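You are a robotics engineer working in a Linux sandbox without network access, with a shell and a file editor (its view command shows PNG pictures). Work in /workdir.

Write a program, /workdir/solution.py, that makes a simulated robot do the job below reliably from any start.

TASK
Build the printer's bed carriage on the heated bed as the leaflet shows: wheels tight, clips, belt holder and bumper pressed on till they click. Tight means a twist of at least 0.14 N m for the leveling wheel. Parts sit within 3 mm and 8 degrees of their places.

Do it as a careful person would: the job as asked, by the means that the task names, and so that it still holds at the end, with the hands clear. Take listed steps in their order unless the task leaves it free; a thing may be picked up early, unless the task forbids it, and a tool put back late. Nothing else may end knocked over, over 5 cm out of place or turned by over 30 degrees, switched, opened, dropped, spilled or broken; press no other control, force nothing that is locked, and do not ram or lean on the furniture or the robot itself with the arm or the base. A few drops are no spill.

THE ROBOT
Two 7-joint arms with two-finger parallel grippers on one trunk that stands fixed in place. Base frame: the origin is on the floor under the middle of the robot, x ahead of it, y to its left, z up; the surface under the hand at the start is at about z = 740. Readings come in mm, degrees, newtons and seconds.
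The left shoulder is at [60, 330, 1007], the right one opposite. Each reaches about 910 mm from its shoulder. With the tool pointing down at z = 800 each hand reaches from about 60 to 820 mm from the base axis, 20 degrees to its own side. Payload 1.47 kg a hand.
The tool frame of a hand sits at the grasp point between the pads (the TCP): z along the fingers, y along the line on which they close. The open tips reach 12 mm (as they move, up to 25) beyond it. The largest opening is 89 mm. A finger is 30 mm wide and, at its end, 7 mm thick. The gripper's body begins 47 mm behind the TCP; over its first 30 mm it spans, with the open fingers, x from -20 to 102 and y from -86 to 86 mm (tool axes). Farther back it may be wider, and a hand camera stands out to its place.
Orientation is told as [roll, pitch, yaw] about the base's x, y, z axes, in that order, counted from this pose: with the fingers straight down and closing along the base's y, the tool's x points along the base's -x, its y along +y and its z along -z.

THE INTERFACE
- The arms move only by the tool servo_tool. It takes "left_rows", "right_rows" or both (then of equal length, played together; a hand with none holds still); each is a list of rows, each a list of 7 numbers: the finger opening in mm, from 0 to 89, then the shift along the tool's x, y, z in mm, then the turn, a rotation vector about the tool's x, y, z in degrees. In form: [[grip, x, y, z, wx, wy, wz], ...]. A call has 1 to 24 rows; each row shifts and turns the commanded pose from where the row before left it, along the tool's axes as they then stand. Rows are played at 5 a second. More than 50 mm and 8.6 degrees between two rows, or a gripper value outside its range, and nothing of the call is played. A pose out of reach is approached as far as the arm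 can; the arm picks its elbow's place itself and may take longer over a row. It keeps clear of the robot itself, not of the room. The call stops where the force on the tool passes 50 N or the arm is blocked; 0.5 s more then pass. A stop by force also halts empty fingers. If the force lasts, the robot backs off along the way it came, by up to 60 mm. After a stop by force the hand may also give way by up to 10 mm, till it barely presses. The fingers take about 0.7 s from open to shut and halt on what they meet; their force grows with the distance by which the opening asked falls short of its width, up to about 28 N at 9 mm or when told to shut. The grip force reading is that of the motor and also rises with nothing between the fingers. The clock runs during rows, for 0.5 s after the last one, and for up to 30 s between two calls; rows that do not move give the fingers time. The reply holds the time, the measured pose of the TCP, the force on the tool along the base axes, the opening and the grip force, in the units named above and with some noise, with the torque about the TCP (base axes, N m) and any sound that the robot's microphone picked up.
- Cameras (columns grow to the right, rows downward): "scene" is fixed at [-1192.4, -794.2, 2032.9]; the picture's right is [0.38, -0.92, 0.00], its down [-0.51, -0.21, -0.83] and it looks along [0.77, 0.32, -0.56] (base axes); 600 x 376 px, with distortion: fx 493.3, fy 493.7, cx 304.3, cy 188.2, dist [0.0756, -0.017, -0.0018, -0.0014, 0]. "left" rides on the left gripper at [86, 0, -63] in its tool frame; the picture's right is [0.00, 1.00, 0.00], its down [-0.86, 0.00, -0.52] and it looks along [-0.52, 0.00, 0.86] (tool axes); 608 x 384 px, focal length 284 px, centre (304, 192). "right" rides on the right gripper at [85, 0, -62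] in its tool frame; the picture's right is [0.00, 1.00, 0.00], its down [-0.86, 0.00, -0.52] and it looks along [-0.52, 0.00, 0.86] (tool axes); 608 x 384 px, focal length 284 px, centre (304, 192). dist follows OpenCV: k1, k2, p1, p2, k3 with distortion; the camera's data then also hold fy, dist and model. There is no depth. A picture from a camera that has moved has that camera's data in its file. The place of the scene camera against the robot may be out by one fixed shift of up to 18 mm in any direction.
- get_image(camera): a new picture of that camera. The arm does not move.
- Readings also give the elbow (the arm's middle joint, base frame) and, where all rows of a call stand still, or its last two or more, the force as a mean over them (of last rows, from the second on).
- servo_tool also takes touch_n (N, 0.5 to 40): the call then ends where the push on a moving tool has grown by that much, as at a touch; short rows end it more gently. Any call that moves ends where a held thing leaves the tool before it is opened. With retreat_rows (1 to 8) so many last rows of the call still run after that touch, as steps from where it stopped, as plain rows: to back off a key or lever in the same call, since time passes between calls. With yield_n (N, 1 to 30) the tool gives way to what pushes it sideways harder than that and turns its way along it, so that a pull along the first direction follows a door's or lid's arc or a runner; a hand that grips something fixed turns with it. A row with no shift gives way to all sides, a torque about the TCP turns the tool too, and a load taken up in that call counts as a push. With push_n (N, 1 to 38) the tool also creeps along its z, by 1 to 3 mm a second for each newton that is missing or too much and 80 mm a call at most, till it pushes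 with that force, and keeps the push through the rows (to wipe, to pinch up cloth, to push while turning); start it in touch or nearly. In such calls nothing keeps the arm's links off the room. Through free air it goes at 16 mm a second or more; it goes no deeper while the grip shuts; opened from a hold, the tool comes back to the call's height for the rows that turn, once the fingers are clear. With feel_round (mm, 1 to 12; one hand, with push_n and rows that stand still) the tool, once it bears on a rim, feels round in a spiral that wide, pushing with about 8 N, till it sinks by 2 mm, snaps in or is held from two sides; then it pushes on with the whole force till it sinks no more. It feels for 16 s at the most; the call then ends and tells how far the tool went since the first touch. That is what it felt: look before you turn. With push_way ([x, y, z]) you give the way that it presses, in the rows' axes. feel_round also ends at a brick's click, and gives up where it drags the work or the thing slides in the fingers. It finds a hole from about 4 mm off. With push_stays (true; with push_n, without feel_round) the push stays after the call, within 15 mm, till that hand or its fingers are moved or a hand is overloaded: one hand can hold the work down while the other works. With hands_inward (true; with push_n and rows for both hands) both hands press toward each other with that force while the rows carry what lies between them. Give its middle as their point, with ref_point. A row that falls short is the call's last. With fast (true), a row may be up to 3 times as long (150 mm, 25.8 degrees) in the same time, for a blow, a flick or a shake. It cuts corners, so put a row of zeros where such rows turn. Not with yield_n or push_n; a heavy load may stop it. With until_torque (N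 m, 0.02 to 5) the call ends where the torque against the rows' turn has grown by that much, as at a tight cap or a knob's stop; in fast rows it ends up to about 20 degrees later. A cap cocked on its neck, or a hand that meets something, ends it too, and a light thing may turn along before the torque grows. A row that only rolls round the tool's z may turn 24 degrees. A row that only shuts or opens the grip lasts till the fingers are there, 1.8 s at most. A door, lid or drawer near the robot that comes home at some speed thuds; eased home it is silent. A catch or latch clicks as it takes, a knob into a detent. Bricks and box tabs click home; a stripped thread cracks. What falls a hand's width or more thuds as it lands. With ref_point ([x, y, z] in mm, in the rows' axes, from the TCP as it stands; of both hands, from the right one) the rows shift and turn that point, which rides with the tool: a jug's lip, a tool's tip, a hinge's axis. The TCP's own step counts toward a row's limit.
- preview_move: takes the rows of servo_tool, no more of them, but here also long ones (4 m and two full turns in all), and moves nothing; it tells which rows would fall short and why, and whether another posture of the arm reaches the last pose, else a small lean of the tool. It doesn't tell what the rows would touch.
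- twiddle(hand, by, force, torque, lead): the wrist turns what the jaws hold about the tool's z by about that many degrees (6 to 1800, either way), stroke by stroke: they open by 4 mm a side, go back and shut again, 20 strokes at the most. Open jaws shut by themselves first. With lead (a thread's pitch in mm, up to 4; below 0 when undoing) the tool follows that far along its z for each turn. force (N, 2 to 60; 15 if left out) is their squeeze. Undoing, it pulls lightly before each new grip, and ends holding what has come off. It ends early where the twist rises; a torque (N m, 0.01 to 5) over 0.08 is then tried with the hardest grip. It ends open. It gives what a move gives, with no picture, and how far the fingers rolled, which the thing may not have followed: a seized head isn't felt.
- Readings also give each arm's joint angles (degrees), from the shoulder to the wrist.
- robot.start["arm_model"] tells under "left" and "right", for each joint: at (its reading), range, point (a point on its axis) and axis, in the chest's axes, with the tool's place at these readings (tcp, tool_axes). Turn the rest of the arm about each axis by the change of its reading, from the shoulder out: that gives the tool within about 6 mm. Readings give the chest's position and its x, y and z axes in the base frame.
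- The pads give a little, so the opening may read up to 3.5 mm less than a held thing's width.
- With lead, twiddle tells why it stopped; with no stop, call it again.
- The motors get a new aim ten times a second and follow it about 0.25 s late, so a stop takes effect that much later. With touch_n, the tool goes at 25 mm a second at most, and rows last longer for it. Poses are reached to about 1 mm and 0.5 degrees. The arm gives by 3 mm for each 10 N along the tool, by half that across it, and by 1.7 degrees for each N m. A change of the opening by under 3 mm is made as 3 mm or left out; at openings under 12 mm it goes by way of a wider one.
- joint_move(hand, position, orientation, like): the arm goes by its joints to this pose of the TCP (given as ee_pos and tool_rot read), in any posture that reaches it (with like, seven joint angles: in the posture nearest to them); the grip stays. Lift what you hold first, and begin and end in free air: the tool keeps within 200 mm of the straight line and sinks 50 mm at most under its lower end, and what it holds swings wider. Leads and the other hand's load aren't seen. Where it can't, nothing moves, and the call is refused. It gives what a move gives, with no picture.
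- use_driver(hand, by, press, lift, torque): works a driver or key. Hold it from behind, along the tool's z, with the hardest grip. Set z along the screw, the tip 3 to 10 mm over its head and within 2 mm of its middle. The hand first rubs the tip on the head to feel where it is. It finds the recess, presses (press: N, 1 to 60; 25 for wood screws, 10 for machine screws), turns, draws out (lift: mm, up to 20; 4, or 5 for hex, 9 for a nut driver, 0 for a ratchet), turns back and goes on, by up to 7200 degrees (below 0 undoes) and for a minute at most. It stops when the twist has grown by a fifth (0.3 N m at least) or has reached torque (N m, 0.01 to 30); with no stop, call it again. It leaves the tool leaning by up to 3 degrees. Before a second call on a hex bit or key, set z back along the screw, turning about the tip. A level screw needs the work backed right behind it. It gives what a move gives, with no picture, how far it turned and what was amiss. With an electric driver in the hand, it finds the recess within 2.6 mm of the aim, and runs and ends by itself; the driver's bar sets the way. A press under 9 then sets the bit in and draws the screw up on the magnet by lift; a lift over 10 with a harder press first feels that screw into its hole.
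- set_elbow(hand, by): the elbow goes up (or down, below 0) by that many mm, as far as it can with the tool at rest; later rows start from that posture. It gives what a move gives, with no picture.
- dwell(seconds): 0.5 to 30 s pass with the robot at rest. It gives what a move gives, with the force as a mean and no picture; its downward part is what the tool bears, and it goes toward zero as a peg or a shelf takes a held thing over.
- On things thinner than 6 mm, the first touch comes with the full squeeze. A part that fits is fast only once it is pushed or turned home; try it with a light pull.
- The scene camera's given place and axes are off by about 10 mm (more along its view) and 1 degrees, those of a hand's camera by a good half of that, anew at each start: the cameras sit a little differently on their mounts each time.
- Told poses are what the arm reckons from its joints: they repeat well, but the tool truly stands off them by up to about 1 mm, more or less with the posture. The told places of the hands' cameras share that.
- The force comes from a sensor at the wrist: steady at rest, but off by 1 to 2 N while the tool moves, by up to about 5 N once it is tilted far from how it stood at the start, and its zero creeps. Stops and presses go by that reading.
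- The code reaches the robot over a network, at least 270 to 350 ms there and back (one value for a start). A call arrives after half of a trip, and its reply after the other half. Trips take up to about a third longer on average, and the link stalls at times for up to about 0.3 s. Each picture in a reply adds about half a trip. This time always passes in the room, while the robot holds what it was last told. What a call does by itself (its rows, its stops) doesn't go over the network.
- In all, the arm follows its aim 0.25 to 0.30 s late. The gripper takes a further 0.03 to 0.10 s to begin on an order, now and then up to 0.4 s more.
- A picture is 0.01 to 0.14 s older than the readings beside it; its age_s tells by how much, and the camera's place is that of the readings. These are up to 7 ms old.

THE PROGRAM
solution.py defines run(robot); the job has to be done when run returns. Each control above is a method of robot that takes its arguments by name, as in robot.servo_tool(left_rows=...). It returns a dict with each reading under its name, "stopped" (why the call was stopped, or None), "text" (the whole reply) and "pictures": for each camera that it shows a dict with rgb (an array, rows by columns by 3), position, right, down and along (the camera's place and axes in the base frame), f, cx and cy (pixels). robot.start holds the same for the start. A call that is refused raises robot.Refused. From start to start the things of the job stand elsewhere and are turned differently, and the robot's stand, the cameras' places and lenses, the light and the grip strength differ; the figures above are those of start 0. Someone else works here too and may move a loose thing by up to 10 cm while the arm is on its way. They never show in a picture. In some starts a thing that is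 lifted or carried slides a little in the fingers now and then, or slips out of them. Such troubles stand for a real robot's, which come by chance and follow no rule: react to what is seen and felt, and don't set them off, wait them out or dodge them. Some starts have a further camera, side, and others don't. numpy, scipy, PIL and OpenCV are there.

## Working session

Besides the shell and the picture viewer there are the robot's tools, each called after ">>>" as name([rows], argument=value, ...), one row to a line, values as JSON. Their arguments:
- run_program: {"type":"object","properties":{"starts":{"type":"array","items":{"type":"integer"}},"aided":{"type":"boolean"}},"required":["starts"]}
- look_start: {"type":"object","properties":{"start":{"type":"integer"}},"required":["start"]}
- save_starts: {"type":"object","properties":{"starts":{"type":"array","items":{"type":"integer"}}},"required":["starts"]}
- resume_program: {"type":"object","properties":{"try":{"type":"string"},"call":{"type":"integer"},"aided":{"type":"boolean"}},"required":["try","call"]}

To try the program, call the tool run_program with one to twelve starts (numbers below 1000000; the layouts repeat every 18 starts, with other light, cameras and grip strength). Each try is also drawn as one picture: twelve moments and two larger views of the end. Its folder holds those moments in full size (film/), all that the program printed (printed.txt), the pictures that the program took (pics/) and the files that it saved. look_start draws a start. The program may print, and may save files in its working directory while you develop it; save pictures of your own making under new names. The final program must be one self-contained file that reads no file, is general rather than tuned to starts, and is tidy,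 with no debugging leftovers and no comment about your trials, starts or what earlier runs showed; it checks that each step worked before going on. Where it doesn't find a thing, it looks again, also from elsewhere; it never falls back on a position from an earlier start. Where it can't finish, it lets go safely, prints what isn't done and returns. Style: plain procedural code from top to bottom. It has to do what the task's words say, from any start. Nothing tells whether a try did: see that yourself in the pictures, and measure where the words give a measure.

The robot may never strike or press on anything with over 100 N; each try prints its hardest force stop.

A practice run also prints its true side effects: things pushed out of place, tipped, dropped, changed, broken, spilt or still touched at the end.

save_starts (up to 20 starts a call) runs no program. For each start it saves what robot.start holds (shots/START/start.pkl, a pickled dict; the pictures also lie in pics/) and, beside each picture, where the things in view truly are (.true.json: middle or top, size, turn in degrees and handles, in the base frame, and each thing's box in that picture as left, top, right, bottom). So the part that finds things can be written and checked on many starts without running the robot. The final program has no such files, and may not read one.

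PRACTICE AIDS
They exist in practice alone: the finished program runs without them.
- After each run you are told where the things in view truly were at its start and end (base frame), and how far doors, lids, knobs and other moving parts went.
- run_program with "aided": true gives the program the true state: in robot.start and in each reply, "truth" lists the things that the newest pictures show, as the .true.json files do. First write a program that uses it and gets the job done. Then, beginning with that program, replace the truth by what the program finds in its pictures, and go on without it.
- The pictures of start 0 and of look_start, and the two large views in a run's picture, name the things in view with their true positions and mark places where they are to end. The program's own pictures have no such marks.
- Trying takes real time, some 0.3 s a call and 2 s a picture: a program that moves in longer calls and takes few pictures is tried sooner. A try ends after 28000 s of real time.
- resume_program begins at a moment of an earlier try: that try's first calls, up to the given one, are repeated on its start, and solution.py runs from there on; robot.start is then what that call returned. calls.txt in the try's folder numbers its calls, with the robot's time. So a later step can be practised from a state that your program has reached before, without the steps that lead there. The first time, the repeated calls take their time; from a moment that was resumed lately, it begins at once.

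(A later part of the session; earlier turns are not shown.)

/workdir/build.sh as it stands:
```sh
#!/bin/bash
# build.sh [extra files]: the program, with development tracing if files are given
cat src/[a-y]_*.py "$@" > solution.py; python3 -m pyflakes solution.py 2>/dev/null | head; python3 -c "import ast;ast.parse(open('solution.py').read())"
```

```bash
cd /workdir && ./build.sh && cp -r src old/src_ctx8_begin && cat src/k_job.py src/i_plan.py
```

```text
# ---------------------------------------------------------------- the job

# The leaflet's steps: the part, what it goes on, and its pose there.
STEPS = ([("cover", "bed", level(*CORNERS[0], 0))]
         + [("tall spacer", "bed", level(*corner, 0)) for corner in CORNERS[1:]]
         + [("short spacer", "bed", level(*CORNERS[0], 3)), ("plate", "bed", level(0, 0, 18))]
         + [("wheel", "plate", level(*corner, 4)) for corner in CORNERS]
         + [("bearing", "plate", level(*seat, 6)) for seat in SEATS]
         + [("clip", "plate", level(*seat, 4)) for seat in SEATS]
         + [("bumper", "plate", level(-85, 0, 4)), ("holder", "plate", level(0, 0, 4))])
LIKELY_STRAY, POSSIBLE_STRAY = 0.4, 0.18
OVERVIEWS = ((600, 130, 50), (420, 130, 30), (520, 260, 40))
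BED_VIEWS = ((240, 0, 35), (220, 120, 25), (190, 30, 0), (230, -90, 15))
CLOSE_VIEWS = ((170, -80, 0), (170, 80, 0), (170, 0, 20))
SURVEYS = ((((-120, 130), (130, 130), (130, 390), (-120, 390)), 0, 40),
           (((-170, 20), (-170, 260), (0, 260), (170, 260), (170, 20), (20, 500)), 40, 20),
           (((-150, 130), (150, 130), (150, 400), (-150, 400), (0, 620)), -50, 30))


def missing(kind):
    """How many parts of this kind are not accounted for."""
    return sum(step[0] == kind for step in STEPS) - sum(thing["kind"] == kind for thing in cell["things"])


def survey(hand, spots, twist, lean):
    """Pictures of the table on one hand's side of the bed."""
    for ahead, aside in spots:
        try:
            yield look_at(hand, carry(only("bed")["place"], (ahead, sign_of(hand) * aside, TABLE - BED_TOP)), 270,
                          sign_of(hand) * twist, lean)
        except Snag:
            continue


def pictures_of(spots, views):
    """Pictures of each spot from each distance, twist and lean that the hand can take up."""
    pictures = []
    for spot, view in itertools.product(spots, views):
        with contextlib.suppress(Snag):
            pictures.append(look_at(nearer_hand(np.mean(spots, 0)), spot, *view))
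    if not pictures:
        raise Snag("no place to look from")
    return pictures


def search_table(kinds):
    """Look again at parts that are one too many, then all over the table, until none of these kinds is short."""
    for spot in [middle_of(thing) for thing in loose_parts() if missing(thing["kind"]) < 0]:
        note_parts(look_at(nearer_hand(spot), spot, 170, 0, 20))
    for (spots, twist, lean), hand in itertools.product(SURVEYS[1:] + SURVEYS[:1], reversed(HANDS)):
        pictures = survey(hand, spots, twist, lean)
        while any(missing(kind) > 0 for kind in kinds) and (picture := next(pictures, None)):
            note_parts(picture)


def overview():
    """Find the leaflet, the bed and the plate from high up, and anew from elsewhere if one of them shows faintly."""
    finders = {"leaflet": find_leaflet, "bed": find_bed, "plate": functools.partial(find_plate, z=TABLE + REST_HEIGHT)}
    found = {kind: [] for kind in finders}
    for ahead, aside, lean in OVERVIEWS:
        wide = {hand: look_at(hand, (ahead, sign_of(hand) * aside, TABLE), 360, sign_of(hand) * 20, lean)
                for hand in HANDS}
        for kind, finder in finders.items():
            found[kind].append((*finder(wide.values()), wide))
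        best = {kind: best_of(each) for kind, each in found.items()}
        cell["things"] = []
        for kind, (_, place, _) in best.items():
            new_thing(kind, place, "loose" if kind == "plate" else "fixed")
        if min(each[0] for each in best.values()) > 0.4:
            break
    if best["bed"][0] < 0.2:
        raise Snag("the bed is not to be seen")
    return best["bed"][2]


def find_workplace():
    """Find the large things, calibrate both hand cameras on the bed, and find everything else."""
    for hand in HANDS:
        move(hand, shifted(tool(hand), parking(hand)[:3, 3] - tool(hand)[:3, 3]))
        straighten(hand, parking(hand))
    wide, pictures = overview(), []
    bed, plate = only("bed"), only("plate")
    for hand in reversed(HANDS):
        target = carry(bed["place"], (-20, 20 * sign_of(hand), 0))
        views = [look_at(hand, target, distance, sign_of(hand) * twist, lean) for distance, twist, lean in BED_VIEWS]
        table = list(survey(hand, *SURVEYS[0]))
        cell["mount"][hand], bed["place"] = calibrate([wide[hand], *views, *table[:2]], cell["mount"][hand],
                                                      bed["place"])
        cell["wood"][hand] = np.median([wood_colour(picture) for picture in table], 0)
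        pictures += [dict(picture, camera=picture["tool"] @ cell["mount"][hand]) for picture in views + table]
    plate["place"] = find_plate(pictures, TABLE + REST_HEIGHT)[1]
    new_thing("rest", raised(plate["place"], -REST_HEIGHT), "fixed")
    new_thing("rack", find_rack(pictures, bed["place"])[1], "fixed")
    for picture in pictures:
        note_parts(picture)
    search_table(COLOURS)
    for thing in loose_parts():
        thing["doubtful"] = rest_of(thing["kind"], thing["place"]) != 0
    cell["area"] = ConvexHull([middle_of(thing)[:2] for thing in things_that_are("loose") + [bed]]).equations


def examine(stray, seat):
    """The score and pose of a part, seen from close by and from three sides."""
    spots = [middle_of(stray)]
    return find_strays(stray["kind"], pictures_of(spots, CLOSE_VIEWS), spots, seat)[0]


def claim_spare(kind):
    """Take a doubtful part that is one too many for the missing one of the same colour."""
    for part in loose_parts():
        if part["doubtful"] and missing(part["kind"]) < 0 < missing(kind) and COLOURS[part["kind"]] == COLOURS[kind]:
            part.update(kind=kind, shape=SHAPES[kind])


def search_around(centre, kind, seat):
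    """The score and pose of the likeliest sighting of a part that may lie on top of other things."""
    pictures = pictures_of(centre + [(-85, 75, 0), (20, 75, 0), (-30, 0, 0), (20, -75, 0), (-85, -75, 0)],
                           [(220, 0, 30)])
    for picture in pictures:
        note_parts(picture)
    spots = centre + list(itertools.product(range(-120, 121, 48), range(-120, 121, 48), [0]))
    best = (0.0, None)
    for _, guess in find_strays(kind, pictures, spots, seat)[:4] if missing(kind) > 0 else ():
        score, place = examine({"kind": kind, "shape": SHAPES[kind], "place": guess}, seat)
        score *= 0.6 ** sum(length(carry(place, SHAPES[kind]["points"].mean(0)) - spot) < 12 for spot in cell["vain"])
        best = best_of([best, (score, place)])
        if score > LIKELY_STRAY:
            break
    return best


def search_everywhere(kind, seat):
    """Look for a part on the bed, on the table, and round where it fell; a faint sighting counts last."""
    bed = only("bed")["place"][:3, 3]
    best = search_around(bed, kind, seat)
    if best[0] < LIKELY_STRAY:
        search_table([kind])
        claim_spare(kind)
        if missing(kind) > 0 and length(cell["falls"].get(kind, bed) - bed) > 60:
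            best = best_of([best, search_around(cell["falls"][kind], kind, seat)])
    if missing(kind) > 0 and best[0] > POSSIBLE_STRAY:
        new_thing(kind, best[1], "loose", quality=2.0, examined=True)


def search_plate(spot):
    """Find the plate anew, on its rest, on the table, on the screws or askew between them."""
    pictures = pictures_of([spot], [(300, twist, 30) for twist in (-45, 45, 0)])
    guesses = [find_plate(pictures, TABLE + height)[1] for height in (5, 15, REST_HEIGHT, 35)]
    fits = [fit(pictures, SHAPES["plate"], guess @ pose(turn=tilt), (3, 3, 4, 2, 2, 2))
            for guess in guesses for tilt in itertools.product((-8, 0, 8), (-8, 0, 8), [0])]
    place, share = max(fits, key=lambda each: each[1])
    if share > 0.35:
        new_thing("plate", place, "loose")
    else:
        cell["lost"].append(place[:3, 3])


def look_for(kind, seat):
    """Make sure of the loose parts of a kind: where any went missing, farther afield, and from close by."""
    if kind == "plate":
        if not things_that_are("loose", kind):
            search_plate(cell["lost"].pop() if cell["lost"] else only("rest")["place"][:3, 3])
        return
    if cell["lost"] or not things_that_are("loose", kind):
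        while cell["lost"]:
            spot = cell["lost"].pop()
            note_parts(look_at(nearer_hand(spot), spot, 250, 0, 25))
        claim_spare(kind)
        if missing(kind) > 0:
            search_everywhere(kind, seat)
    for part in things_that_are("loose", kind):
        if part["doubtful"]:
            forget(part)
            score, place = examine(part, seat)
            if score > POSSIBLE_STRAY:
                new_thing(kind, place, "loose", quality=2.0, examined=True)


def recover():
    """Get the hand that was at work free and empty."""
    hand, held = cell["busy"], cell["held"]
    cell["aim"][hand] = tool(hand)
    if held and reading(hand, "width") > 4:
        move(hand, raised(tool(hand), 30), stride=6)
        try:
            set_down(held["place"])["doubtful"] = True
            return
        except Snag:
            if reading(hand, "width") > 4:
                touch_down(hand, raised(tool(hand), TABLE - tool(hand)[2, 3]), 2.5)
    if held:
        cell["held"], cell["falls"][held["kind"]] = None, np.array([*tool(hand)[:2, 3], TABLE])
        cell["lost"].append(cell["falls"][held["kind"]])
    set_grip(hand, max(cell["grip"][hand], reading(hand, "width") + 8))
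    move(hand, raised(tool(hand), 40), stride=6)


def bring(kind, base, offset):
    """Bring a part of this kind to its place, if need be by way of the table; returns the part."""
    for _ in range(5):
        look_for(kind, base["place"] @ offset)
        if not things_that_are("loose", kind):
            raise Snag(f"no {kind} is to be seen")
        plan = plan_next_move(kind, base["place"] @ offset)
        cell["failed"].append(plan["start"] @ plan["grasp"])
        pick(plan)
        cell["failed"][-1] = plan["goal"] @ plan["grasp"]
        part = seat(base, inverse(base["place"]) @ plan["goal"]) if plan["seating"] else set_down(plan["goal"])
        cell["failed"].pop()
        if plan["seating"]:
            return part
    raise Snag(f"no hold lets the {kind} go in")


def install(kind, base, offset):
    """Do one step of the leaflet, with new tries after whatever goes wrong."""
    part, cell["vain"] = None, []
    for _ in range(10):
        try:
            if not any(thing is part for thing in things_that_are("fitted")):
                part = bring(kind, base, offset)
            check_place(part)
            if kind == "wheel":
                tighten(part)
            if kind in ("clip", "bumper", "holder"):
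                press(part)
            return
        except Snag as snag:
            print(f"{snag}: trying again")
            recover()
    raise Snag(f"the {kind} could not be fitted")


def run(robot):
    cell.update(robot=robot, reply=robot.start, things=[], held=None, busy="left", clicked=False, failed=[],
                lost=[], falls={}, wood={})
    cell.update(aim={hand: tool(hand) for hand in HANDS}, grip={hand: WIDE_OPEN for hand in HANDS},
                mount={hand: told_mount(hand) for hand in HANDS})
    steps = list(STEPS)
    try:
        find_workplace()
        while steps:
            kind, base, offset = steps[0]
            install(kind, only(base), offset)
            steps.pop(0)
    except Snag as trouble:
        print(f"Stopped: {trouble}. Not done: {', '.join(step[0] for step in steps)}.")
    for hand in HANDS:
        with contextlib.suppress(Snag):
            park(hand)


# ---------------------------------------------------------------- choosing how to take a part and where to put it

# Where the pads pinch: the middle, the line on which they close, the width, and half the face's size.
# Only the first grip leaves the part free to go into its seat.
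ALONG_X, ALONG_Y, ALONG_Z = (0, 0, 90), (0, 0, 0), (90, 0, 0)
GRIPS = {"cover": [((11, -32, 8), ALONG_X, 20, (10, 8)), ((11, -32.5, 8), ALONG_Y, 25, (10, 8)),
                   ((0, -4, 1.5), ALONG_X, 18, (12, 1)), ((0, -4, 1.5), ALONG_Z, 3, (9, 12))],
         "tall spacer": [((0, 0, 9), ALONG_Y, 16, (4, 9))],
         "short spacer": [((0, 0, 7.5), ALONG_Y, 16, (4, 7.5))],
         "plate": [((0, 0, 2), ALONG_X, 25, (12, 2))],
         "wheel": [((0, 0, 7), ALONG_Y, 38, (10, 7))],
         "bearing": [((0, 0, 7.5), ALONG_X, 24, (6, 6)), ((0, 0, 7.5), ALONG_Y, 15, (12, 4))],
         "clip": [((0, 0, 11), ALONG_Y, 30, (8, 11)), ((0, 0, 11), ALONG_X, 16, (15, 11))],
         "bumper": [((0, 0, 8), ALONG_Y, 16, (4, 8))],
         "holder": [((0, 0, 10), ALONG_X, 18, (12, 10)), ((0, 0, 5), ALONG_Y, 30, (9, 5))]}
# How high above a part's underside the finger tips have to stay: where it lies loose, and in its seat.
FLOORS = {"cover": (4.2, 4.2), "tall spacer": (2.5, 2.5), "short spacer": (2.5, 2.5), "plate": (-3, -4),
          "wheel": (2.5, 2.5), "bearing": (2.5, 7), "clip": (1.5, 6.5), "bumper": (2.5, 4), "holder": (2.5, 4)}
GAP, NARROW_GAP = 13.0, 5.0
RELAY_COST = 3.0


def lean_of(matrix):
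    return float(np.degrees(np.arctan2(matrix[2, 0], -matrix[2, 2])))


def alike(kind, place):
    """The poses in which the part looks the same as in this one."""
    rest, period = RESTS[kind][rest_of(kind, place)]
    ground = place @ inverse(resting(kind, rest, (0, 0, 0), 0))
    return np.array([ground @ resting(kind, rest, (0, 0, 0), turn) for turn in range(0, 360, max(period, 15))])


@functools.cache
def grasps(kind, grip, rests, seating):
    """Poses of the tool on the part that suit both rests, each as deep as it may go, and their costs.

    A part that is tipped onto another face may have to be let go a few mm above the table.
    """
    middle, turn, width, half = GRIPS[kind][grip]
    frame, tip = pose(middle, turn), tip_reach(width)
    stands = [resting(kind, RESTS[kind][rest][0], (0, 0, 0), 0) for rest in rests]
    face = carry(frame, list(itertools.product(np.linspace(-1, 1, 9) * half[0], [0], np.linspace(-1, 1, 9) * half[1])))
    beyond = np.abs(carry(inverse(frame), SHAPES[kind]["at"])[:, 1]) - width / 2
    jutting = SHAPES[kind]["at"][(beyond > 1) & (beyond < 20)]
    backs = np.array(list(itertools.product(range(-14, 15), [0], np.arange(-tip - 8, -tip + 20, 0.5))))
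    falls = (0, 4, 8) if rests[0] != rests[1] and not seating else (0,)
    poses, costs = [], []
    for angle, flip in itertools.product(range(0, 360, 5), (0, 180)):
        turned = frame @ pose(turn=(0, angle, 0)) @ hand_pose((0, 0, 0), flip)
        leans = np.array([lean_of(stand @ turned) for stand in stands])
        if any(abs((stand @ turned)[2, 1]) > 0.1 for stand in stands) or leans.min() < -36 or leans.max() > 66:
            continue
        touched, met = (carry(inverse(turned), points) - backs[:, None] for points in (face, jutting))
        shares = (ramp(np.abs(touched[..., 0]), 15, 13) * ramp(touched[..., 2], tip + 0.5, tip - 1.5)).mean(1)
        shares *= ((np.abs(met[..., 0]) > 15.5) | (met[..., 2] > tip + 0.5)).all(1)
        clear = [np.min([carry(stand @ turned, backs + (15 * side, 0, tip))[:, 2] for side in SIDES], 0) - floor
                 for stand, floor in zip(stands, (FLOORS[kind][0], FLOORS[kind][seating]))]
        for extra, fall in itertools.product((0, 4, 8), falls):
            worth = shares * (clear[0] > extra - 0.01) * (clear[1] > -fall - 0.01)
            best = (worth - 0.004 * np.abs(backs[:, 0]) + 0.0001 * backs[:, 2]).argmax()
            if worth[best] > 0.2 + 0.1 * (seating or fall > 0) and (kind != "plate" or abs(leans[0]) < 21):
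                poses.append(turned @ pose(backs[best]))
                costs.append(2 * max(0, 0.7 - worth[best]) + 0.015 * np.abs(leans).sum() + 0.5 * grip + 0.4 * extra
                             + 0.3 * fall + 0.1 * seating * max(0, abs(leans[1]) - 20))
    return np.array(poses), np.array(costs)


def above_table(tools, width):
    """The poses of the tool, raised where its finger tips would reach the table."""
    tips = tools[..., 2, 3] + tip_reach(width) * tools[..., 2, 2] - 15 * np.abs(tools[..., 2, 0])
    lifted = tools.copy()
    lifted[..., 2, 3] += np.maximum(TABLE + 1.5 - tips, 0)
    return lifted


def grasp_costs(hand, tools, openings, maps):
    """The cost of each of these poses of the tool, higher where such a grasp has failed."""
    flat = tools.reshape(-1, 4, 4)
    costs = strain(hand, flat, openings, maps)
    for failed in cell["failed"]:
        near = np.linalg.norm(flat[:, :3, 3] - failed[:3, 3], axis=1) < 25
        costs += 1.5 * near * ((flat[:, :3, :3] * failed[:3, :3]).sum((1, 2)) > 2.75)
    return costs.reshape(tools.shape[:2])


def best_transfer(part, start, goal, seating, maps):
    """The cheapest way to take a part from one pose to another in a single hold."""
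    kind, best = part["kind"], {"cost": np.inf}
    starts, goals = alike(kind, start), alike(kind, goal)
    for grip, hand in itertools.product(range(1 if seating else len(GRIPS[kind])), HANDS):
        poses, costs = grasps(kind, grip, (rest_of(kind, start), rest_of(kind, goal)), seating)
        if len(poses):
            width = GRIPS[kind][grip][2]
            taking, giving = (grasp_costs(hand, tools, (width + 3, width + GAP), maps)
                              for tools in (starts[:, None] @ poses, above_table(goals[:, None] @ poses, width)))
            costs = costs + taking.min(0) + giving.min(0) + flat_gap(start, goal) / 500 + 0.3 * (hand != cell["busy"])
            k = costs.argmin()
            if costs[k] < best["cost"]:
                best = {"cost": costs[k], "part": part, "hand": hand, "grasp": poses[k], "width": width,
                        "start": starts[taking[:, k].argmin()], "goal": goals[giving[:, k].argmin()],
                        "opening": width + GAP, "seating": seating}
    return best


def relay_spots(without):
    """A few bare spots among the things on the table that both hands reach with ease."""
    spots = VIEW_GRID[::6, ::6].reshape(-1, 3) + TABLE * UP
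    spots = spots[(spots[:, :2] @ cell["area"][:, :2].T + cell["area"][:, 2]).max(1) < 0]
    reaches = np.array([np.linalg.norm((spots - SHOULDERS[hand])[:, :2], axis=1) for hand in HANDS])
    costs = np.abs(reaches - 480).max(0) + 60 * (height_at(height_map(60, without), spots) > TABLE)
    costs[height_at(height_map(42, without), spots) > TABLE] = np.inf
    chosen = []
    while len(chosen) < 7 and np.isfinite(costs.min()):
        chosen.append(spots[costs.argmin()])
        costs[np.linalg.norm(spots - chosen[-1], axis=1) < 80] = np.inf
    return chosen


def best_relay(part, goal, maps):
    """The first leg of the cheapest way to the goal with new holds taken on the table."""
    kind, best = part["kind"], {"cost": np.inf}
    wanted = rest_of(kind, goal)
    others = [rest for rest in range(len(RESTS[kind])) if wanted not in (rest, rest_of(kind, part["place"]))]
    for rest, spot in itertools.product([wanted] + others, relay_spots(part)):
        relays = RELAY_COST if rest == wanted else 2.5 * RELAY_COST
        for yaw in range(0, RESTS[kind][rest][1], 30) if relays < best["cost"] else ():
            between = resting(kind, RESTS[kind][rest][0], spot, yaw)
            first = best_transfer(part, part["place"], between, False, maps)
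            if first["cost"] + relays < best["cost"]:
                onward = goal if rest == wanted else resting(kind, RESTS[kind][wanted][0], spot, yaw)
                cost = first["cost"] + relays + best_transfer(part, between, onward, rest == wanted, maps)["cost"]
                if cost < best["cost"]:
                    best = dict(first, cost=cost)
    return best


def pinches(part):
    """Widths, poses of the tool and costs of all holds from straight above on opposite sides of a part."""
    points = carry(part["place"], part["shape"]["at"])
    for side in range(0, 360, 5):
        frame = hand_pose(middle_of(part), side)
        local = carry(inverse(frame), points)
        (_, left, top), (_, right, bottom) = local.min(0), local.max(0)
        width = right - left
        if width < min(np.ptp(points @ heading(side + turn)) for turn in (85, 95)) + 0.2:
            poses, costs = [], []
            for aside, depth in itertools.product(range(-15, 16, 3), np.arange(top + 4, bottom - 1.5, 2)):
                between = local[(np.abs(local[:, 0] - aside) < 13) & (local[:, 2] < depth), 1]
                if len(between) > 0.12 * len(local) and np.ptp(between) > width - 0.5:
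                    poses.append(frame @ pose((aside, (left + right) / 2, depth - tip_reach(width))))
                    costs.append(4 * (1 - len(between) / len(local)) + width / 10)
            if poses:
                yield width, np.array(poses), np.array(costs)


def best_rescue(part, maps):
    """The cheapest way to get a part that is hemmed in out onto the table, whichever way up."""
    best = {"cost": np.inf}
    foot = (*middle_of(part)[:2], carry(part["place"], part["shape"]["points"])[:, 2].min())
    goals = np.array([level(*spot, yaw) @ shifted(part["place"], np.negative(foot))
                      for spot in relay_spots(part) for yaw in (-45, 0, 45)])
    for (width, tools, costs), hand in itertools.product(pinches(part), HANDS):
        costs = costs + grasp_costs(hand, tools[None], [width + NARROW_GAP], maps)[0]
        if costs.min() < best["cost"]:
            grasp = inverse(part["place"]) @ tools[costs.argmin()]
            giving = strain(hand, goals @ grasp, [width + GAP], maps)
            if np.isfinite(giving.min()):
                best = {"cost": costs.min(), "part": part, "hand": hand, "grasp": grasp, "width": width,
                        "start": part["place"], "goal": goals[giving.argmin()], "opening": width + NARROW_GAP,
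                        "seating": False}
    return best


def askew(part):
    return part["kind"] != "plate" and max(rest[2, :3] @ part["place"][2, :3]
                                           for rest, _ in RESTS[part["kind"]]) < np.cos(np.radians(6))


def plan_next_move(kind, goal):
    """Which part to take toward the goal, with which hand, and how.

    A part that had gone astray comes first; if it lies askew it is put down flat before it is fitted.
    """
    parts = things_that_are("loose", kind)
    maps = [(part, clearance_maps(part)) for part in [part for part in parts if part["examined"]] or parts]
    plans = [best_transfer(part, part["place"], goal, True, each) for part, each in maps if not askew(part)]
    if kind != "plate" and all(plan["cost"] > RELAY_COST + 3 for plan in plans):
        plans += [best_relay(part, goal, each) for part, each in maps]
        if all(np.isinf(plan["cost"]) for plan in plans):
            plans += [best_rescue(part, each) for part, each in maps]
    plan = min(plans, key=lambda plan: plan["cost"])
    if np.isinf(plan["cost"]):
        for part, _ in maps:
            part["doubtful"] = True
        raise Snag(f"no hand can take the {kind}")
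    return plan


def turning_range(wheel):
    """The hand, its grasp and the bearings between which it turns a wheel farthest in one stroke."""
    maps, best = clearance_maps(wheel), (30.0, None)
    for hand, (grasp, cost) in itertools.product(HANDS, zip(*grasps("wheel", 0, (0, 0), True))):
        if -1 < lean_of(grasp) < 16 and grasp[0, 0] > 0 and cost < 1.5:
            sides = outward(hand, wheel["place"][:3, 3]) + np.arange(-130, 131, 5)
            tools = np.array([level(*wheel["place"][:3, 3], side) @ grasp for side in sides])
            ends = np.flatnonzero(np.diff(np.r_[False, strain(hand, tools, (38, 38 + GAP), maps) < 2.9, False]))
            for first, last in zip(sides[ends[::2]], sides[ends[1::2] - 1]):
                worth = last - first - 5 * lean_of(grasp) + 20 * (hand == cell["busy"])
                if worth > best[0]:
                    best = (worth, (hand, grasp, last, first))
    if best[1] is None:
        raise Snag("no hand can turn the wheel")
    return best[1]


def pressing_pose(part):
    """The hand, and the pose in which its shut finger tips stand on top of a part."""
    top = carry(part["place"], part["shape"]["points"][:, 2].max() * UP) + tip_reach(0) * UP
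    poses = np.array([hand_pose(top, side) for side in range(0, 360, 15)])
    maps = clearance_maps(part)
    costs = np.array([strain(hand, poses, [0], maps) + 0.5 * (hand != cell["busy"]) for hand in HANDS])
    if np.isinf(costs.min()):
        raise Snag(f"no hand can press the {part['kind']}")
    hand, k = np.unravel_index(costs.argmin(), costs.shape)
    return HANDS[hand], poses[k]
```

```bash
cd /workdir && cat src/h_parts.py src/j_handle.py
```

```text
# ---------------------------------------------------------------- finding the small parts

COLOURS = {"cover": "orange", "tall spacer": "red", "wheel": "yellow", "clip": "green", "holder": "purple",
           "short spacer": "grey", "bearing": "grey", "bumper": "grey"}
UPRIGHT, TIPPED, ROLLED, OVERTURNED = (pose(turn=turn) for turn in ((0, 0, 0), (0, -90, 0), (90, 0, 0), (180, 0, 0)))
# The ways in which a part can rest, the usual one first, each with the turn after which it looks the same.
RESTS = {"plate": [(UPRIGHT, 360)],
         "cover": [(UPRIGHT, 360), (OVERTURNED, 360), (ROLLED, 360), (inverse(TIPPED), 360)],
         "tall spacer": [(UPRIGHT, 1), (TIPPED, 180)],
         "short spacer": [(UPRIGHT, 1), (TIPPED, 180)],
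         "wheel": [(UPRIGHT, 1), (TIPPED, 360), (OVERTURNED, 1)],
         "bearing": [(UPRIGHT, 180), (TIPPED, 1)],
         "clip": [(TIPPED, 360), (UPRIGHT, 180), (OVERTURNED, 180), (ROLLED, 360)],
         "bumper": [(UPRIGHT, 1), (TIPPED, 360), (OVERTURNED, 1)],
         "holder": [(UPRIGHT, 180), (TIPPED, 360), (ROLLED, 360), (OVERTURNED, 180)]}
LETTERING = [patch(-101, -80, -40, 40), patch(90, 101, -70, 31), patch(90, 108, 43, 63)]
HOLES = {"short spacer": [(15 * UP, UP), (0 * UP, -UP)], "bumper": [(0 * UP, -UP)],
         "bearing": [(7.5 * UP + 12 * heading(end), heading(end)) for end in (0, 180)]}


def resting(kind, rest, spot, yaw):
    """The pose of a part that rests with its middle over a spot."""
    points = carry(rest, SHAPES[kind]["points"])
    foot = (points.min(0) + points.max(0)) / 2
    return level(*spot, yaw) @ shifted(rest, (-foot[0], -foot[1], -points[:, 2].min()))


def rest_of(kind, place):
    return int(np.argmax([rest[2, :3] @ place[2, :3] for rest, _ in RESTS[kind]]))


def part_colours(picture):
    """How well each pixel has each of the parts' colours."""
    colours = log_colours(picture) - cell["wood"][picture["hand"]] + (0.15, 0.33, 0)
    warm, red = colours[..., :2] @ heading(65)[:2], colours[..., :2] @ heading(-25)[:2]
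    hue = np.degrees(np.arctan2(-red, warm))
    lit = ramp(picture["smooth"].max(2), 14, 24)
    wooden = ((np.abs(red) < 0.07) & (warm > 0.12) & (warm < 0.7)) * lit
    around = (cv2.blur(warm * wooden, (81, 81)) + 0.003) / (cv2.blur(wooden, (81, 81)) + 0.01)
    light = colours[..., 2] - cv2.blur(colours[..., 2] * wooden, (41, 41)) / (cv2.blur(wooden, (41, 41)) + 0.01)
    grey = lit * ramp(warm / around, 0.85, 0.5) * ramp(np.abs(red), 0.2, 0.12)
    dark = ramp(light, -0.9, -1.3) * grown(cv2.erode(grey, np.ones((4, 4))), 9)
    return {"red": lit * ramp(red, 0.15, 0.35) * ramp(hue, -29, -35) * ramp(hue, -80, -65),
            "orange": lit * ramp(red, 0.03, 0.12) * ramp(hue, -38, -32) * ramp(hue, -4, -9),
            "yellow": lit * ramp(red, -0.08, -0.18) * ramp(hue, 32, 24) * ramp(warm, 0.35, 0.55),
            "green": lit * ramp(red, -0.1, -0.28) * ramp(hue, 27, 36) * ramp(hue, 100, 85),
            "purple": lit * ramp(red, 0.12, 0.3) * ramp(hue, -85, -100) * ramp(hue, -160, -145),
            "grey": ramp(warm, -0.45, -0.25) * np.maximum(grey, dark),
            "wood": wooden * ramp(warm / around, 0.5, 0.7)}


def silhouette(picture, shape, place):
    return paint(np.zeros(picture["rgb"].shape[:2], np.float32), outlines_in(picture, shape["bodies"], place), 1)


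def best_overlay(picture, mask, kind, rest, yaws, spot):
    """The pose near a spot in which the part's outline covers the mask best, and how well."""
    best = (-1.0, None)
    centre = project(picture, spot + 8 * UP)
    half = int(30 * picture["f"] / max(carry(inverse(picture["camera"]), spot)[2], 60)) + 6
    window = cv2.getRectSubPix(mask, (3 * half, 3 * half), tuple(centre))
    for yaw in yaws:
        outlines = outlines_in(picture, SHAPES[kind]["bodies"], resting(kind, rest, spot, yaw))
        drawn = paint(np.zeros((2 * half, 2 * half), np.float32), [each - centre + half - 0.5 for each in outlines], 1)
        covered, near = (cv2.matchTemplate(window, each, cv2.TM_CCORR) for each in (drawn, grown(drawn, half // 5)))
        scores = covered / np.sqrt(drawn.sum() * (near + 1))
        if scores.max() > best[0]:
            shift = np.array(np.unravel_index(scores.argmax(), scores.shape))[::-1] - half / 2
            found = onto_height(picture, centre + shift, spot[2] + 8) - 8 * UP
            best = (float(scores.max()), resting(kind, rest, found, yaw))
    return best


def hole_contrast(picture, kind, place):
    """Above 0 if the part's holes that face the camera look dark, below 0 if they do not."""
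    eye = carry(inverse(place), picture["camera"][:3, 3])
    light = log_colours(picture)[..., 2]
    face = light[silhouette(picture, SHAPES[kind], place) > 0]
    for centre, normal in HOLES.get(kind, []):
        if len(face) and np.dot(eye - centre, normal) > 0.3 * length(eye - centre):
            hole = cv2.getRectSubPix(light, (3, 3), tuple(project(picture, carry(place, centre)))).min()
            return 2 * ramp(np.percentile(face, 70) - hole, 0.2, 0.7) - 1
    return 0.0


def groove_contrast(picture, place):
    """Above 0 if the picture bears out that only the top of a wheel is dished, below 0 if it tells against that."""
    eye = carry(inverse(place), picture["camera"][:3, 3]) - 7 * UP
    side = np.sign(eye[2]) * (abs(eye[2]) > 0.3 * length(eye))
    rings = carry(place, [circle(0, 0, 7 + 7 * side, radius, 36) for radius in np.arange(9, 15.6, 0.5)])
    light = cv2.remap(log_colours(picture)[..., 2], np.float32(project(picture, rings)), None, cv2.INTER_LINEAR)
    banks = np.minimum(np.maximum.accumulate(light), np.maximum.accumulate(light[::-1])[::-1])
    return side * (2 * ramp(np.percentile((banks - light).max(0), 70), 0.02, 0.11) - 1)


def way_up(pictures, kind, place):
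    """How well the pictures bear out a pose of a part that has the same outline when it is turned over."""
    if kind == "wheel":
        return np.mean([groove_contrast(picture, place) for picture in pictures])
    return np.mean([hole_contrast(picture, kind, place) for picture in pictures]) if kind == "bumper" else 0.0


def identify(picture, mask, kinds, spot):
    """The score, kind and pose of the part that a patch of colour shows."""
    guesses = [(0.0, None, None)]
    for kind in kinds:
        for k, (rest, period) in enumerate(RESTS[kind]):
            for first in range(0, period, 60):
                cover, place = best_overlay(picture, mask, kind, rest, range(0, period, 15)[first // 15:][:4], spot)
                if cover > 0.6:
                    place, share = fit([picture], SHAPES[kind], place, (1.5, 1.5, 0.1, 0, 0, 5 * (period > 1)))
                    score = cover + 0.5 * share + 0.1 * hole_contrast(picture, kind, place) - 0.12 * (k > 0)
                    guesses.append((score, kind, place))
    return best_of(guesses)


def loose_parts():
    return [thing for thing in things_that_are("loose") if thing["kind"] in COLOURS]


def table_pixels(picture):
    """A mask of the pixels in which a loose part can show."""
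    free = open_pixels(picture)
    free[:3] = free[-3:] = free[:, :3] = free[:, -3:] = 0
    for thing in cell["things"]:
        if thing["kind"] != "rack" and not (thing["state"] == "loose" and thing["kind"] in COLOURS):
            free *= 1 - grown(silhouette(picture, thing["shape"], thing["place"]), 2)
    return free


def share_of(mask, drawn):
    return float((mask * drawn).sum() / max(drawn.sum(), 1))


def patches_of(picture, mask):
    """The spots on the table where the mask has a patch of about a part's size."""
    solid = cv2.morphologyEx((mask > 0.5).astype(np.uint8), cv2.MORPH_OPEN, np.ones((3, 3)))
    _, _, boxes, centres = cv2.connectedComponentsWithStats(cv2.morphologyEx(solid, cv2.MORPH_CLOSE, np.ones((5, 5))))
    for (left, top, wide, high, size), centre in zip(boxes[1:], centres[1:]):
        spot = onto_height(picture, centre, TABLE + 8) - 8 * UP
        sight = spot - picture["camera"][:3, 3]
        area = size * (sight @ picture["camera"][:3, 2] / picture["f"]) ** 2
        whole = min(left, top, mask.shape[1] - left - wide, mask.shape[0] - top - high) > 4
        if whole and 70 < area < 4000 and -sight[2] > 0.5 * length(sight):
            yield spot


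def note_sighting(kind, place, quality):
    """Keep a sighting, unless something was seen better in the same place; it is doubtful if it is news.

    Another part can stand close to the middle of the cover, in the corner between its tab and its box.
    """
    new = new_thing(kind, place, "loose", quality=quality, doubtful=True)
    rivals = [thing for thing in loose_parts() if length((middle_of(thing) - middle_of(new))[:2])
              < (10 if [kind, thing["kind"]].count("cover") == 1 else 15)]
    for thing in sorted(rivals, key=lambda thing: thing["quality"])[:-1]:
        forget(thing)
        if thing["kind"] == kind and rest_of(kind, thing["place"]) == rest_of(kind, place):
            new.update(doubtful=thing["doubtful"], examined=thing["examined"])


def note_parts(picture):
    """Bring the list of loose parts up to date with a picture."""
    colours, free = part_colours(picture), table_pixels(picture)
    for thing in loose_parts():
        drawn = silhouette(picture, thing["shape"], thing["place"])
        if (share_of(free, grown(drawn, 4)) > 0.99 and share_of(colours["wood"], drawn) > 0.75
                and fit([picture], thing["shape"], thing["place"], (1, 1, 0.1, 0, 0, 1))[1] < 0.35):
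            forget(thing)
    for colour in sorted(set(COLOURS.values())):
        mask = colours[colour].astype(np.float32) * free
        for spot in patches_of(picture, mask):
            score, kind, place = identify(picture, mask, [kind for kind in COLOURS if COLOURS[kind] == colour], spot)
            if kind:
                drawn = silhouette(picture, SHAPES[kind], place)
                ring = (grown(drawn, 9) - grown(drawn, 3)) * free
                score -= 0.5 * (1 - share_of(colours["wood"], ring)) + 1.5 * (1 - share_of(free, grown(drawn, 1)))
                if score > 0.93:
                    note_sighting(kind, place, score - length(spot - picture["camera"][:3, 3]) / 1500)


def clues(picture, kind):
    """Maps of the edges in eight directions that no known thing explains, and last one of the part's colour."""
    colours, free = part_colours(picture), open_pixels(picture)
    for thing in cell["things"]:
        if COLOURS.get(thing["kind"]) == COLOURS[kind]:
            free *= 1 - grown(silhouette(picture, thing["shape"], thing["place"]), 2)
    if COLOURS[kind] == "green":
        paint(free, outlines_in(picture, JIG_BLOCKS, only("bed")["place"]), 0)
    colour = (colours[COLOURS[kind]] * free * (0.15 if COLOURS[kind] == "grey" else 0.5)).astype(np.float32)
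    paint(free, outlines_in(picture, LETTERING, only("bed")["place"]), 0)
    for other in set(COLOURS.values()) - {"grey", COLOURS[kind]}:
        free *= grown(1 - colours[other], 2)
    for thing in cell["things"]:
        edges = visible_edges(picture, thing["shape"], thing["place"])[0]
        for pixel in project(picture, carry(thing["place"], edges)):
            cv2.circle(free, pixel.round().astype(int).tolist(), 2, 0, -1)
    across, down = (cv2.Sobel(np.log(picture["smooth"] + 25), -1, *way) for way in ((1, 0), (0, 1)))
    slopes = np.array([np.linalg.norm(x * across + y * down, axis=2) for x, y, _ in map(heading, np.arange(8) * 22.5)])
    edges = free * (slopes > 0.9 * slopes.max(0)) * slopes ** 2 / (slopes ** 2 + 0.6 ** 2)
    edges = [cv2.GaussianBlur(each.astype(np.float32), (0, 0), 1.0) for each in edges]
    return np.array([each - cv2.blur(each, (25, 25)) for each in edges] + [colour - cv2.blur(colour, (81, 81))])


def evidence(picture, maps, shape, place, shifts):
    """How well the clues bear out a pose, after each of the shifts."""
    points, normals = visible_edges(dict(picture, blockers=[]), shape, place)
    if len(points) < 12:
        return np.zeros(len(shifts))
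    thin = slice(None, None, 1 + len(points) // 60)
    ways = np.round(np.arctan2(normals[thin, 1], normals[thin, 0]) * 8 / np.pi).astype(int) % 8
    points = np.vstack([points[thin], 0.8 * points[thin] + 0.2 * shape["points"].mean(0)])
    middle = carry(place, shape["points"].mean(0))
    moves = project(picture, middle + shifts) - project(picture, middle)
    pixels = (project(picture, carry(place, points)) + moves[:, None] + 0.5).astype(int)
    pixels = pixels.clip(0, np.array(maps.shape[:0:-1]) - 1)
    return 2 * maps[np.r_[ways, 0 * ways + 8], pixels[..., 1], pixels[..., 0]].mean(1)


def find_strays(kind, pictures, spots, seat):
    """Scores and poses, best first and well apart, of a part that lies anyhow near the spots, or in its seat."""
    shape, maps = SHAPES[kind], [clues(picture, kind) for picture in pictures]

    def support(place, shifts):
        return np.sort([evidence(*view, shape, place, shifts) for view in zip(pictures, maps)], 0)[-3:].mean(0)

    tile = np.array(list(itertools.product(np.arange(-24, 25, 1.5), np.arange(-24, 25, 1.5), [0])))
    floors = cv2.erode(height_map(1), np.ones((9, 9))), height_map(1), height_map(8)
    guesses = []
    for spot in np.array(spots) * (1, 1, 0):
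        shifts = np.unique(np.vstack([tile + np.outer(height_at(floor, spot + tile), UP) for floor in floors]), axis=0)
        for rest, period in RESTS[kind]:
            for yaw in range(0, period, 15):
                place = resting(kind, rest, spot + BED_TOP * UP, yaw)
                scores = support(place, shifts - BED_TOP * UP)
                guesses.append((scores.max(), shifted(place, shifts[scores.argmax()] - BED_TOP * UP)))
    fits = []
    for guess in [seat] + [place for _, place in sorted(guesses, key=lambda guess: -guess[0])[:24]]:
        for spread, trust in (((2, 2, 0.5, 0, 0, 6), 1.0), ((2, 2, 3, 8, 8, 6), 0.92)):
            place = fit(pictures, shape, guess, spread)[0]
            score = support(place, np.zeros((1, 3)))[0] * (1 + 0.3 * way_up(pictures, kind, place))
            fits.append((trust * score, place))
    strays = []
    for score, place in sorted(fits, key=lambda each: -each[0]):
        if all(flat_gap(place, other) > 30 for _, other in strays):
            strays.append((score, place))
    return strays


# ---------------------------------------------------------------- handling the parts

HOVER = 45.0
# How high above its place a part first meets its screw, pin or seat, and where it stops once it is in.
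ENTRIES = {"cover": (28, 0), "tall spacer": (28, 0), "short spacer": (25, 0), "plate": (10, 0), "wheel": (6, 3),
           "bearing": (3.5, 0), "clip": (5.5, 1), "bumper": (7.5, 1.7), "holder": (6, 1.7)}
TIGHT = 0.25


def force_on(hand):
    return np.array(reading(hand, "wrist_force"))


def hold_still(hand, rows=3, **options):
    return play(hand, [cell["aim"][hand]] * rows, **options)


def touch_down(hand, goal, stride=1.0, force=4.0):
    """Go down to the goal or to a touch; returns the height that is left."""
    move(hand, goal, stride=stride, touch_n=force)
    return tool(hand)[2, 3] - goal[2, 3]


def reach_down(hand, goal):
    """Lower the open fingers round a part."""
    settle(hand, raised(goal, 22), 0.6)
    if touch_down(hand, goal, 2.5, 6) > 2.5:
        raise Snag("a finger met something")
    settle(hand, goal, 0.6)


def ease(hand, unloaded):
    """Give way until nothing pushes on the tool."""
    for _ in range(8):
        load = force_on(hand) - unloaded
        if length(load) < 2.5:
            break
        move(hand, shifted(cell["aim"][hand], load * (0.15, 0.15, 0.3)))
    cell["aim"][hand] = tool(hand)


def measure(picture, thing, spread):
    """The pose of a thing as the picture shows it close to where it is thought to be, or None.

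    The spread tells how far it may be off sideways, in height and in its turn.
    """
    kind, (aside, height, turn) = thing["kind"], spread
    others = [(other["shape"]["bodies"], other["place"]) for other in things_that_are("fitted") if other is not thing]
    picture = dict(picture, blockers=picture["blockers"] + others)
    turns = kind not in RESTS or RESTS[kind][rest_of(kind, thing["place"])][1] > 1
    place, share = fit([picture], thing["shape"], thing["place"], (aside, aside, height, 0, 0, turn * turns))
    if kind not in COLOURS:
        return place if share > 0.35 else None
    drawn = silhouette(picture, thing["shape"], place) * open_pixels(picture)
    colour = share_of(part_colours(picture)[COLOURS[kind]], drawn)
    if COLOURS[kind] == "grey":
        return place if colour > 0.25 and share > 0.42 else None
    return place if colour > 0.1 and share > 0.25 else None


def check_width(hand, width):
    if not -6 < reading(hand, "width") - width < 3:
        raise Snag(f"the {hand} hand does not hold the part")


def pick(plan):
    """Look at the part from close by and take hold of it."""
    part, hand, grasp, width, opening = (plan[key] for key in ("part", "hand", "grasp", "width", "opening"))
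    part["place"] = plan["start"]
    travel(hand, raised(part["place"] @ grasp, HOVER), opening)
    picture = take_picture(hand)
    place = measure(picture, part, (3, 0.1, 2 if part["kind"] == "plate" else 5))
    if place is None:
        lose(part)
        raise Snag(f"the {part['kind']} is not where it was")
    part.update(place=place, quality=2.0)
    note_parts(picture)
    part["quality"] = 0.0
    goal = place @ grasp
    if np.isinf(strain(hand, goal[None], (width + 3, max(opening - 3, width + 3)), clearance_maps(part))[0]):
        raise Snag(f"no room for the fingers at the {part['kind']}")
    try:
        reach_down(hand, goal)
        if not set_grip(hand, 0):
            raise Snag("a finger met something")
        check_width(hand, width)
    except Snag:
        lose(part)
        raise
    middle = np.array(GRIPS[part["kind"]][0][0])
    shift = carry(inverse(tool(hand)) @ place, middle) - carry(inverse(grasp), middle)
    forget(part)
    cell["held"] = dict(part, hand=hand, width=width, grasp=shifted(inverse(grasp), shift * (1, 0, 1)))


def let_go(hand, place, state):
    """Open the fingers and lift them off; returns the part."""
    check_width(hand, cell["held"]["width"])
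    held, cell["held"] = cell["held"], None
    part = new_thing(held["kind"], place, state, doubtful=held["examined"])
    set_grip(hand, held["width"] + GAP - 3)
    move(hand, raised(cell["aim"][hand], 20), stride=5)
    move(hand, raised(cell["aim"][hand], HOVER - 20))
    return part


def set_down(place):
    """Put the held part down loose."""
    hand = cell["held"]["hand"]
    goal = above_table(place @ inverse(cell["held"]["grasp"]), cell["held"]["width"])
    follow(hand, raised(goal, 25))
    settle(hand, raised(goal, 25), 0.8)
    unloaded = force_on(hand)
    if touch_down(hand, raised(goal, 7), 2.5, 5) < 2:
        touch_down(hand, raised(goal, -4), 1.0, 3)
    ease(hand, unloaded)
    return let_go(hand, place, "loose")


def enter(hand, goal, rim, rest):
    """Lower the held part onto its screw, pin or seat and feel for the way in; true if it went in."""
    unloaded = force_on(hand)
    settle(hand, raised(goal, rim + 7), 0.3)
    touch_down(hand, raised(goal, rest - 3))
    check_width(hand, cell["held"]["width"])
    if tool(hand)[2, 3] - goal[2, 3] > rest + min(2.0, 0.35 * (rim - rest)):
        hold_still(hand, push_n=6, feel_round=4, push_way=(-goal[2, :3]).tolist())
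    inside = tool(hand)[2, 3] - goal[2, 3] < (rim + rest) / 2 + 0.2 and flat_gap(tool(hand), goal) < 7
    ease(hand, unloaded)
    return inside


def seat(base, offset):
    """Put the held part in its place on the bed or the plate; returns the part."""
    held = cell["held"]
    hand, (rim, rest) = held["hand"], ENTRIES[held["kind"]]
    follow(hand, raised(base["place"] @ offset @ inverse(held["grasp"]), rim + 12))
    cell["clicked"] = False
    for _ in range(2):
        check_width(hand, held["width"])
        picture = take_picture(hand)
        picture["blockers"].append((held["shape"]["bodies"], tool(hand) @ held["grasp"]))
        place = measure(picture, base, (1.5, 0.05, 0.3))
        if place is not None:
            base["place"] = place
        if enter(hand, base["place"] @ offset @ inverse(held["grasp"]), rim, rest):
            return let_go(hand, base["place"] @ offset, "fitted")
        move(hand, raised(cell["aim"][hand], 12), stride=4)
    raise Snag(f"the {held['kind']} does not go in")


def check_place(part):
    """Make sure by sight that a part sits in its place, if need be from several sides."""
    hand = cell["busy"]
    for twist in (None, 0, 70, -70):
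        picture = take_picture(hand) if twist is None else look_at(hand, middle_of(part), 160, twist, 20)
        if measure(picture, part, (1.2, 1.5, 0.5)) is not None:
            return
    lose(part)
    raise Snag(f"the {part['kind']} is not in its place")


def mean_twist(hand, poses):
    """Play the poses, stand still, and tell the torque about the upright."""
    play(hand, poses + [poses[-1]] * 2)
    return reading(hand, "torque")[2]


def tighten(wheel):
    """Screw a wheel down, stroke by stroke, until it resists with the torque that counts as tight."""
    hand, grasp, first, last = turning_range(wheel)
    centre = wheel["place"][:3, 3] + UP

    def arc(start, end, step):
        return [level(*centre, side) @ grasp for side in np.linspace(start, end, int(abs(end - start) / step) + 2)[1:]]

    travel(hand, raised(level(*centre, first) @ grasp, 25), 38 + GAP)
    reach_down(hand, level(*centre, first) @ grasp)
    turned = 0
    while turned < 3000:
        unloaded, zero = force_on(hand), reading(hand, "torque")[2]
        set_grip(hand, 0)
        check_width(hand, 38)
        centre += 0.08 * (force_on(hand) - unloaded) * (1, 1, 0)
        side, twist = last, 0.0
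        if not play(hand, arc(first, last, 8.3), until_torque=0.1):
            side = first - (first - bearing_of((tool(hand) @ inverse(grasp))[:3, 0]) + 20) % 360 + 20
            while twist < TIGHT and side > last - 10:
                side -= 3
                twist = mean_twist(hand, [level(*centre, side) @ grasp]) - zero
        loaded = force_on(hand)
        set_grip(hand, 38 + GAP)
        if twist >= TIGHT:
            move(hand, raised(cell["aim"][hand], HOVER), stride=10)
            return
        centre += 0.08 * (loaded - force_on(hand)) * (1, 1, 0)
        turned += first - side
        play(hand, arc(side, first, 22), fast=True)
    move(hand, raised(cell["aim"][hand], HOVER), stride=10)
    wheel.update(state="loose", doubtful=True)
    raise Snag("the wheel does not get tight")


def press(part):
    """Press a part straight down with the shut finger tips until it clicks."""
    hand, goal = pressing_pose(part)
    travel(hand, raised(goal, 25), 0)
    settle(hand, raised(goal, 10), 0.5)
    unloaded = force_on(hand)
    touch_down(hand, raised(goal, -3))
    if tool(hand)[2, 3] < goal[2, 3] + 4.5:
        for _ in range(24):
            load = force_on(hand) - unloaded
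            if cell["clicked"] or load[2] > 42 or tool(hand)[2, 3] < goal[2, 3] - 5:
                break
            step = load * (0.12, 0.12, 0) - UP * np.clip(0.25 * (45 - load[2]), 1, 3)
            if not move(hand, shifted(cell["aim"][hand], step)):
                break
    move(hand, raised(goal, 30), stride=8)
    if not cell["clicked"]:
        part.update(state="loose", doubtful=True)
        raise Snag(f"the {part['kind']} does not click")
```

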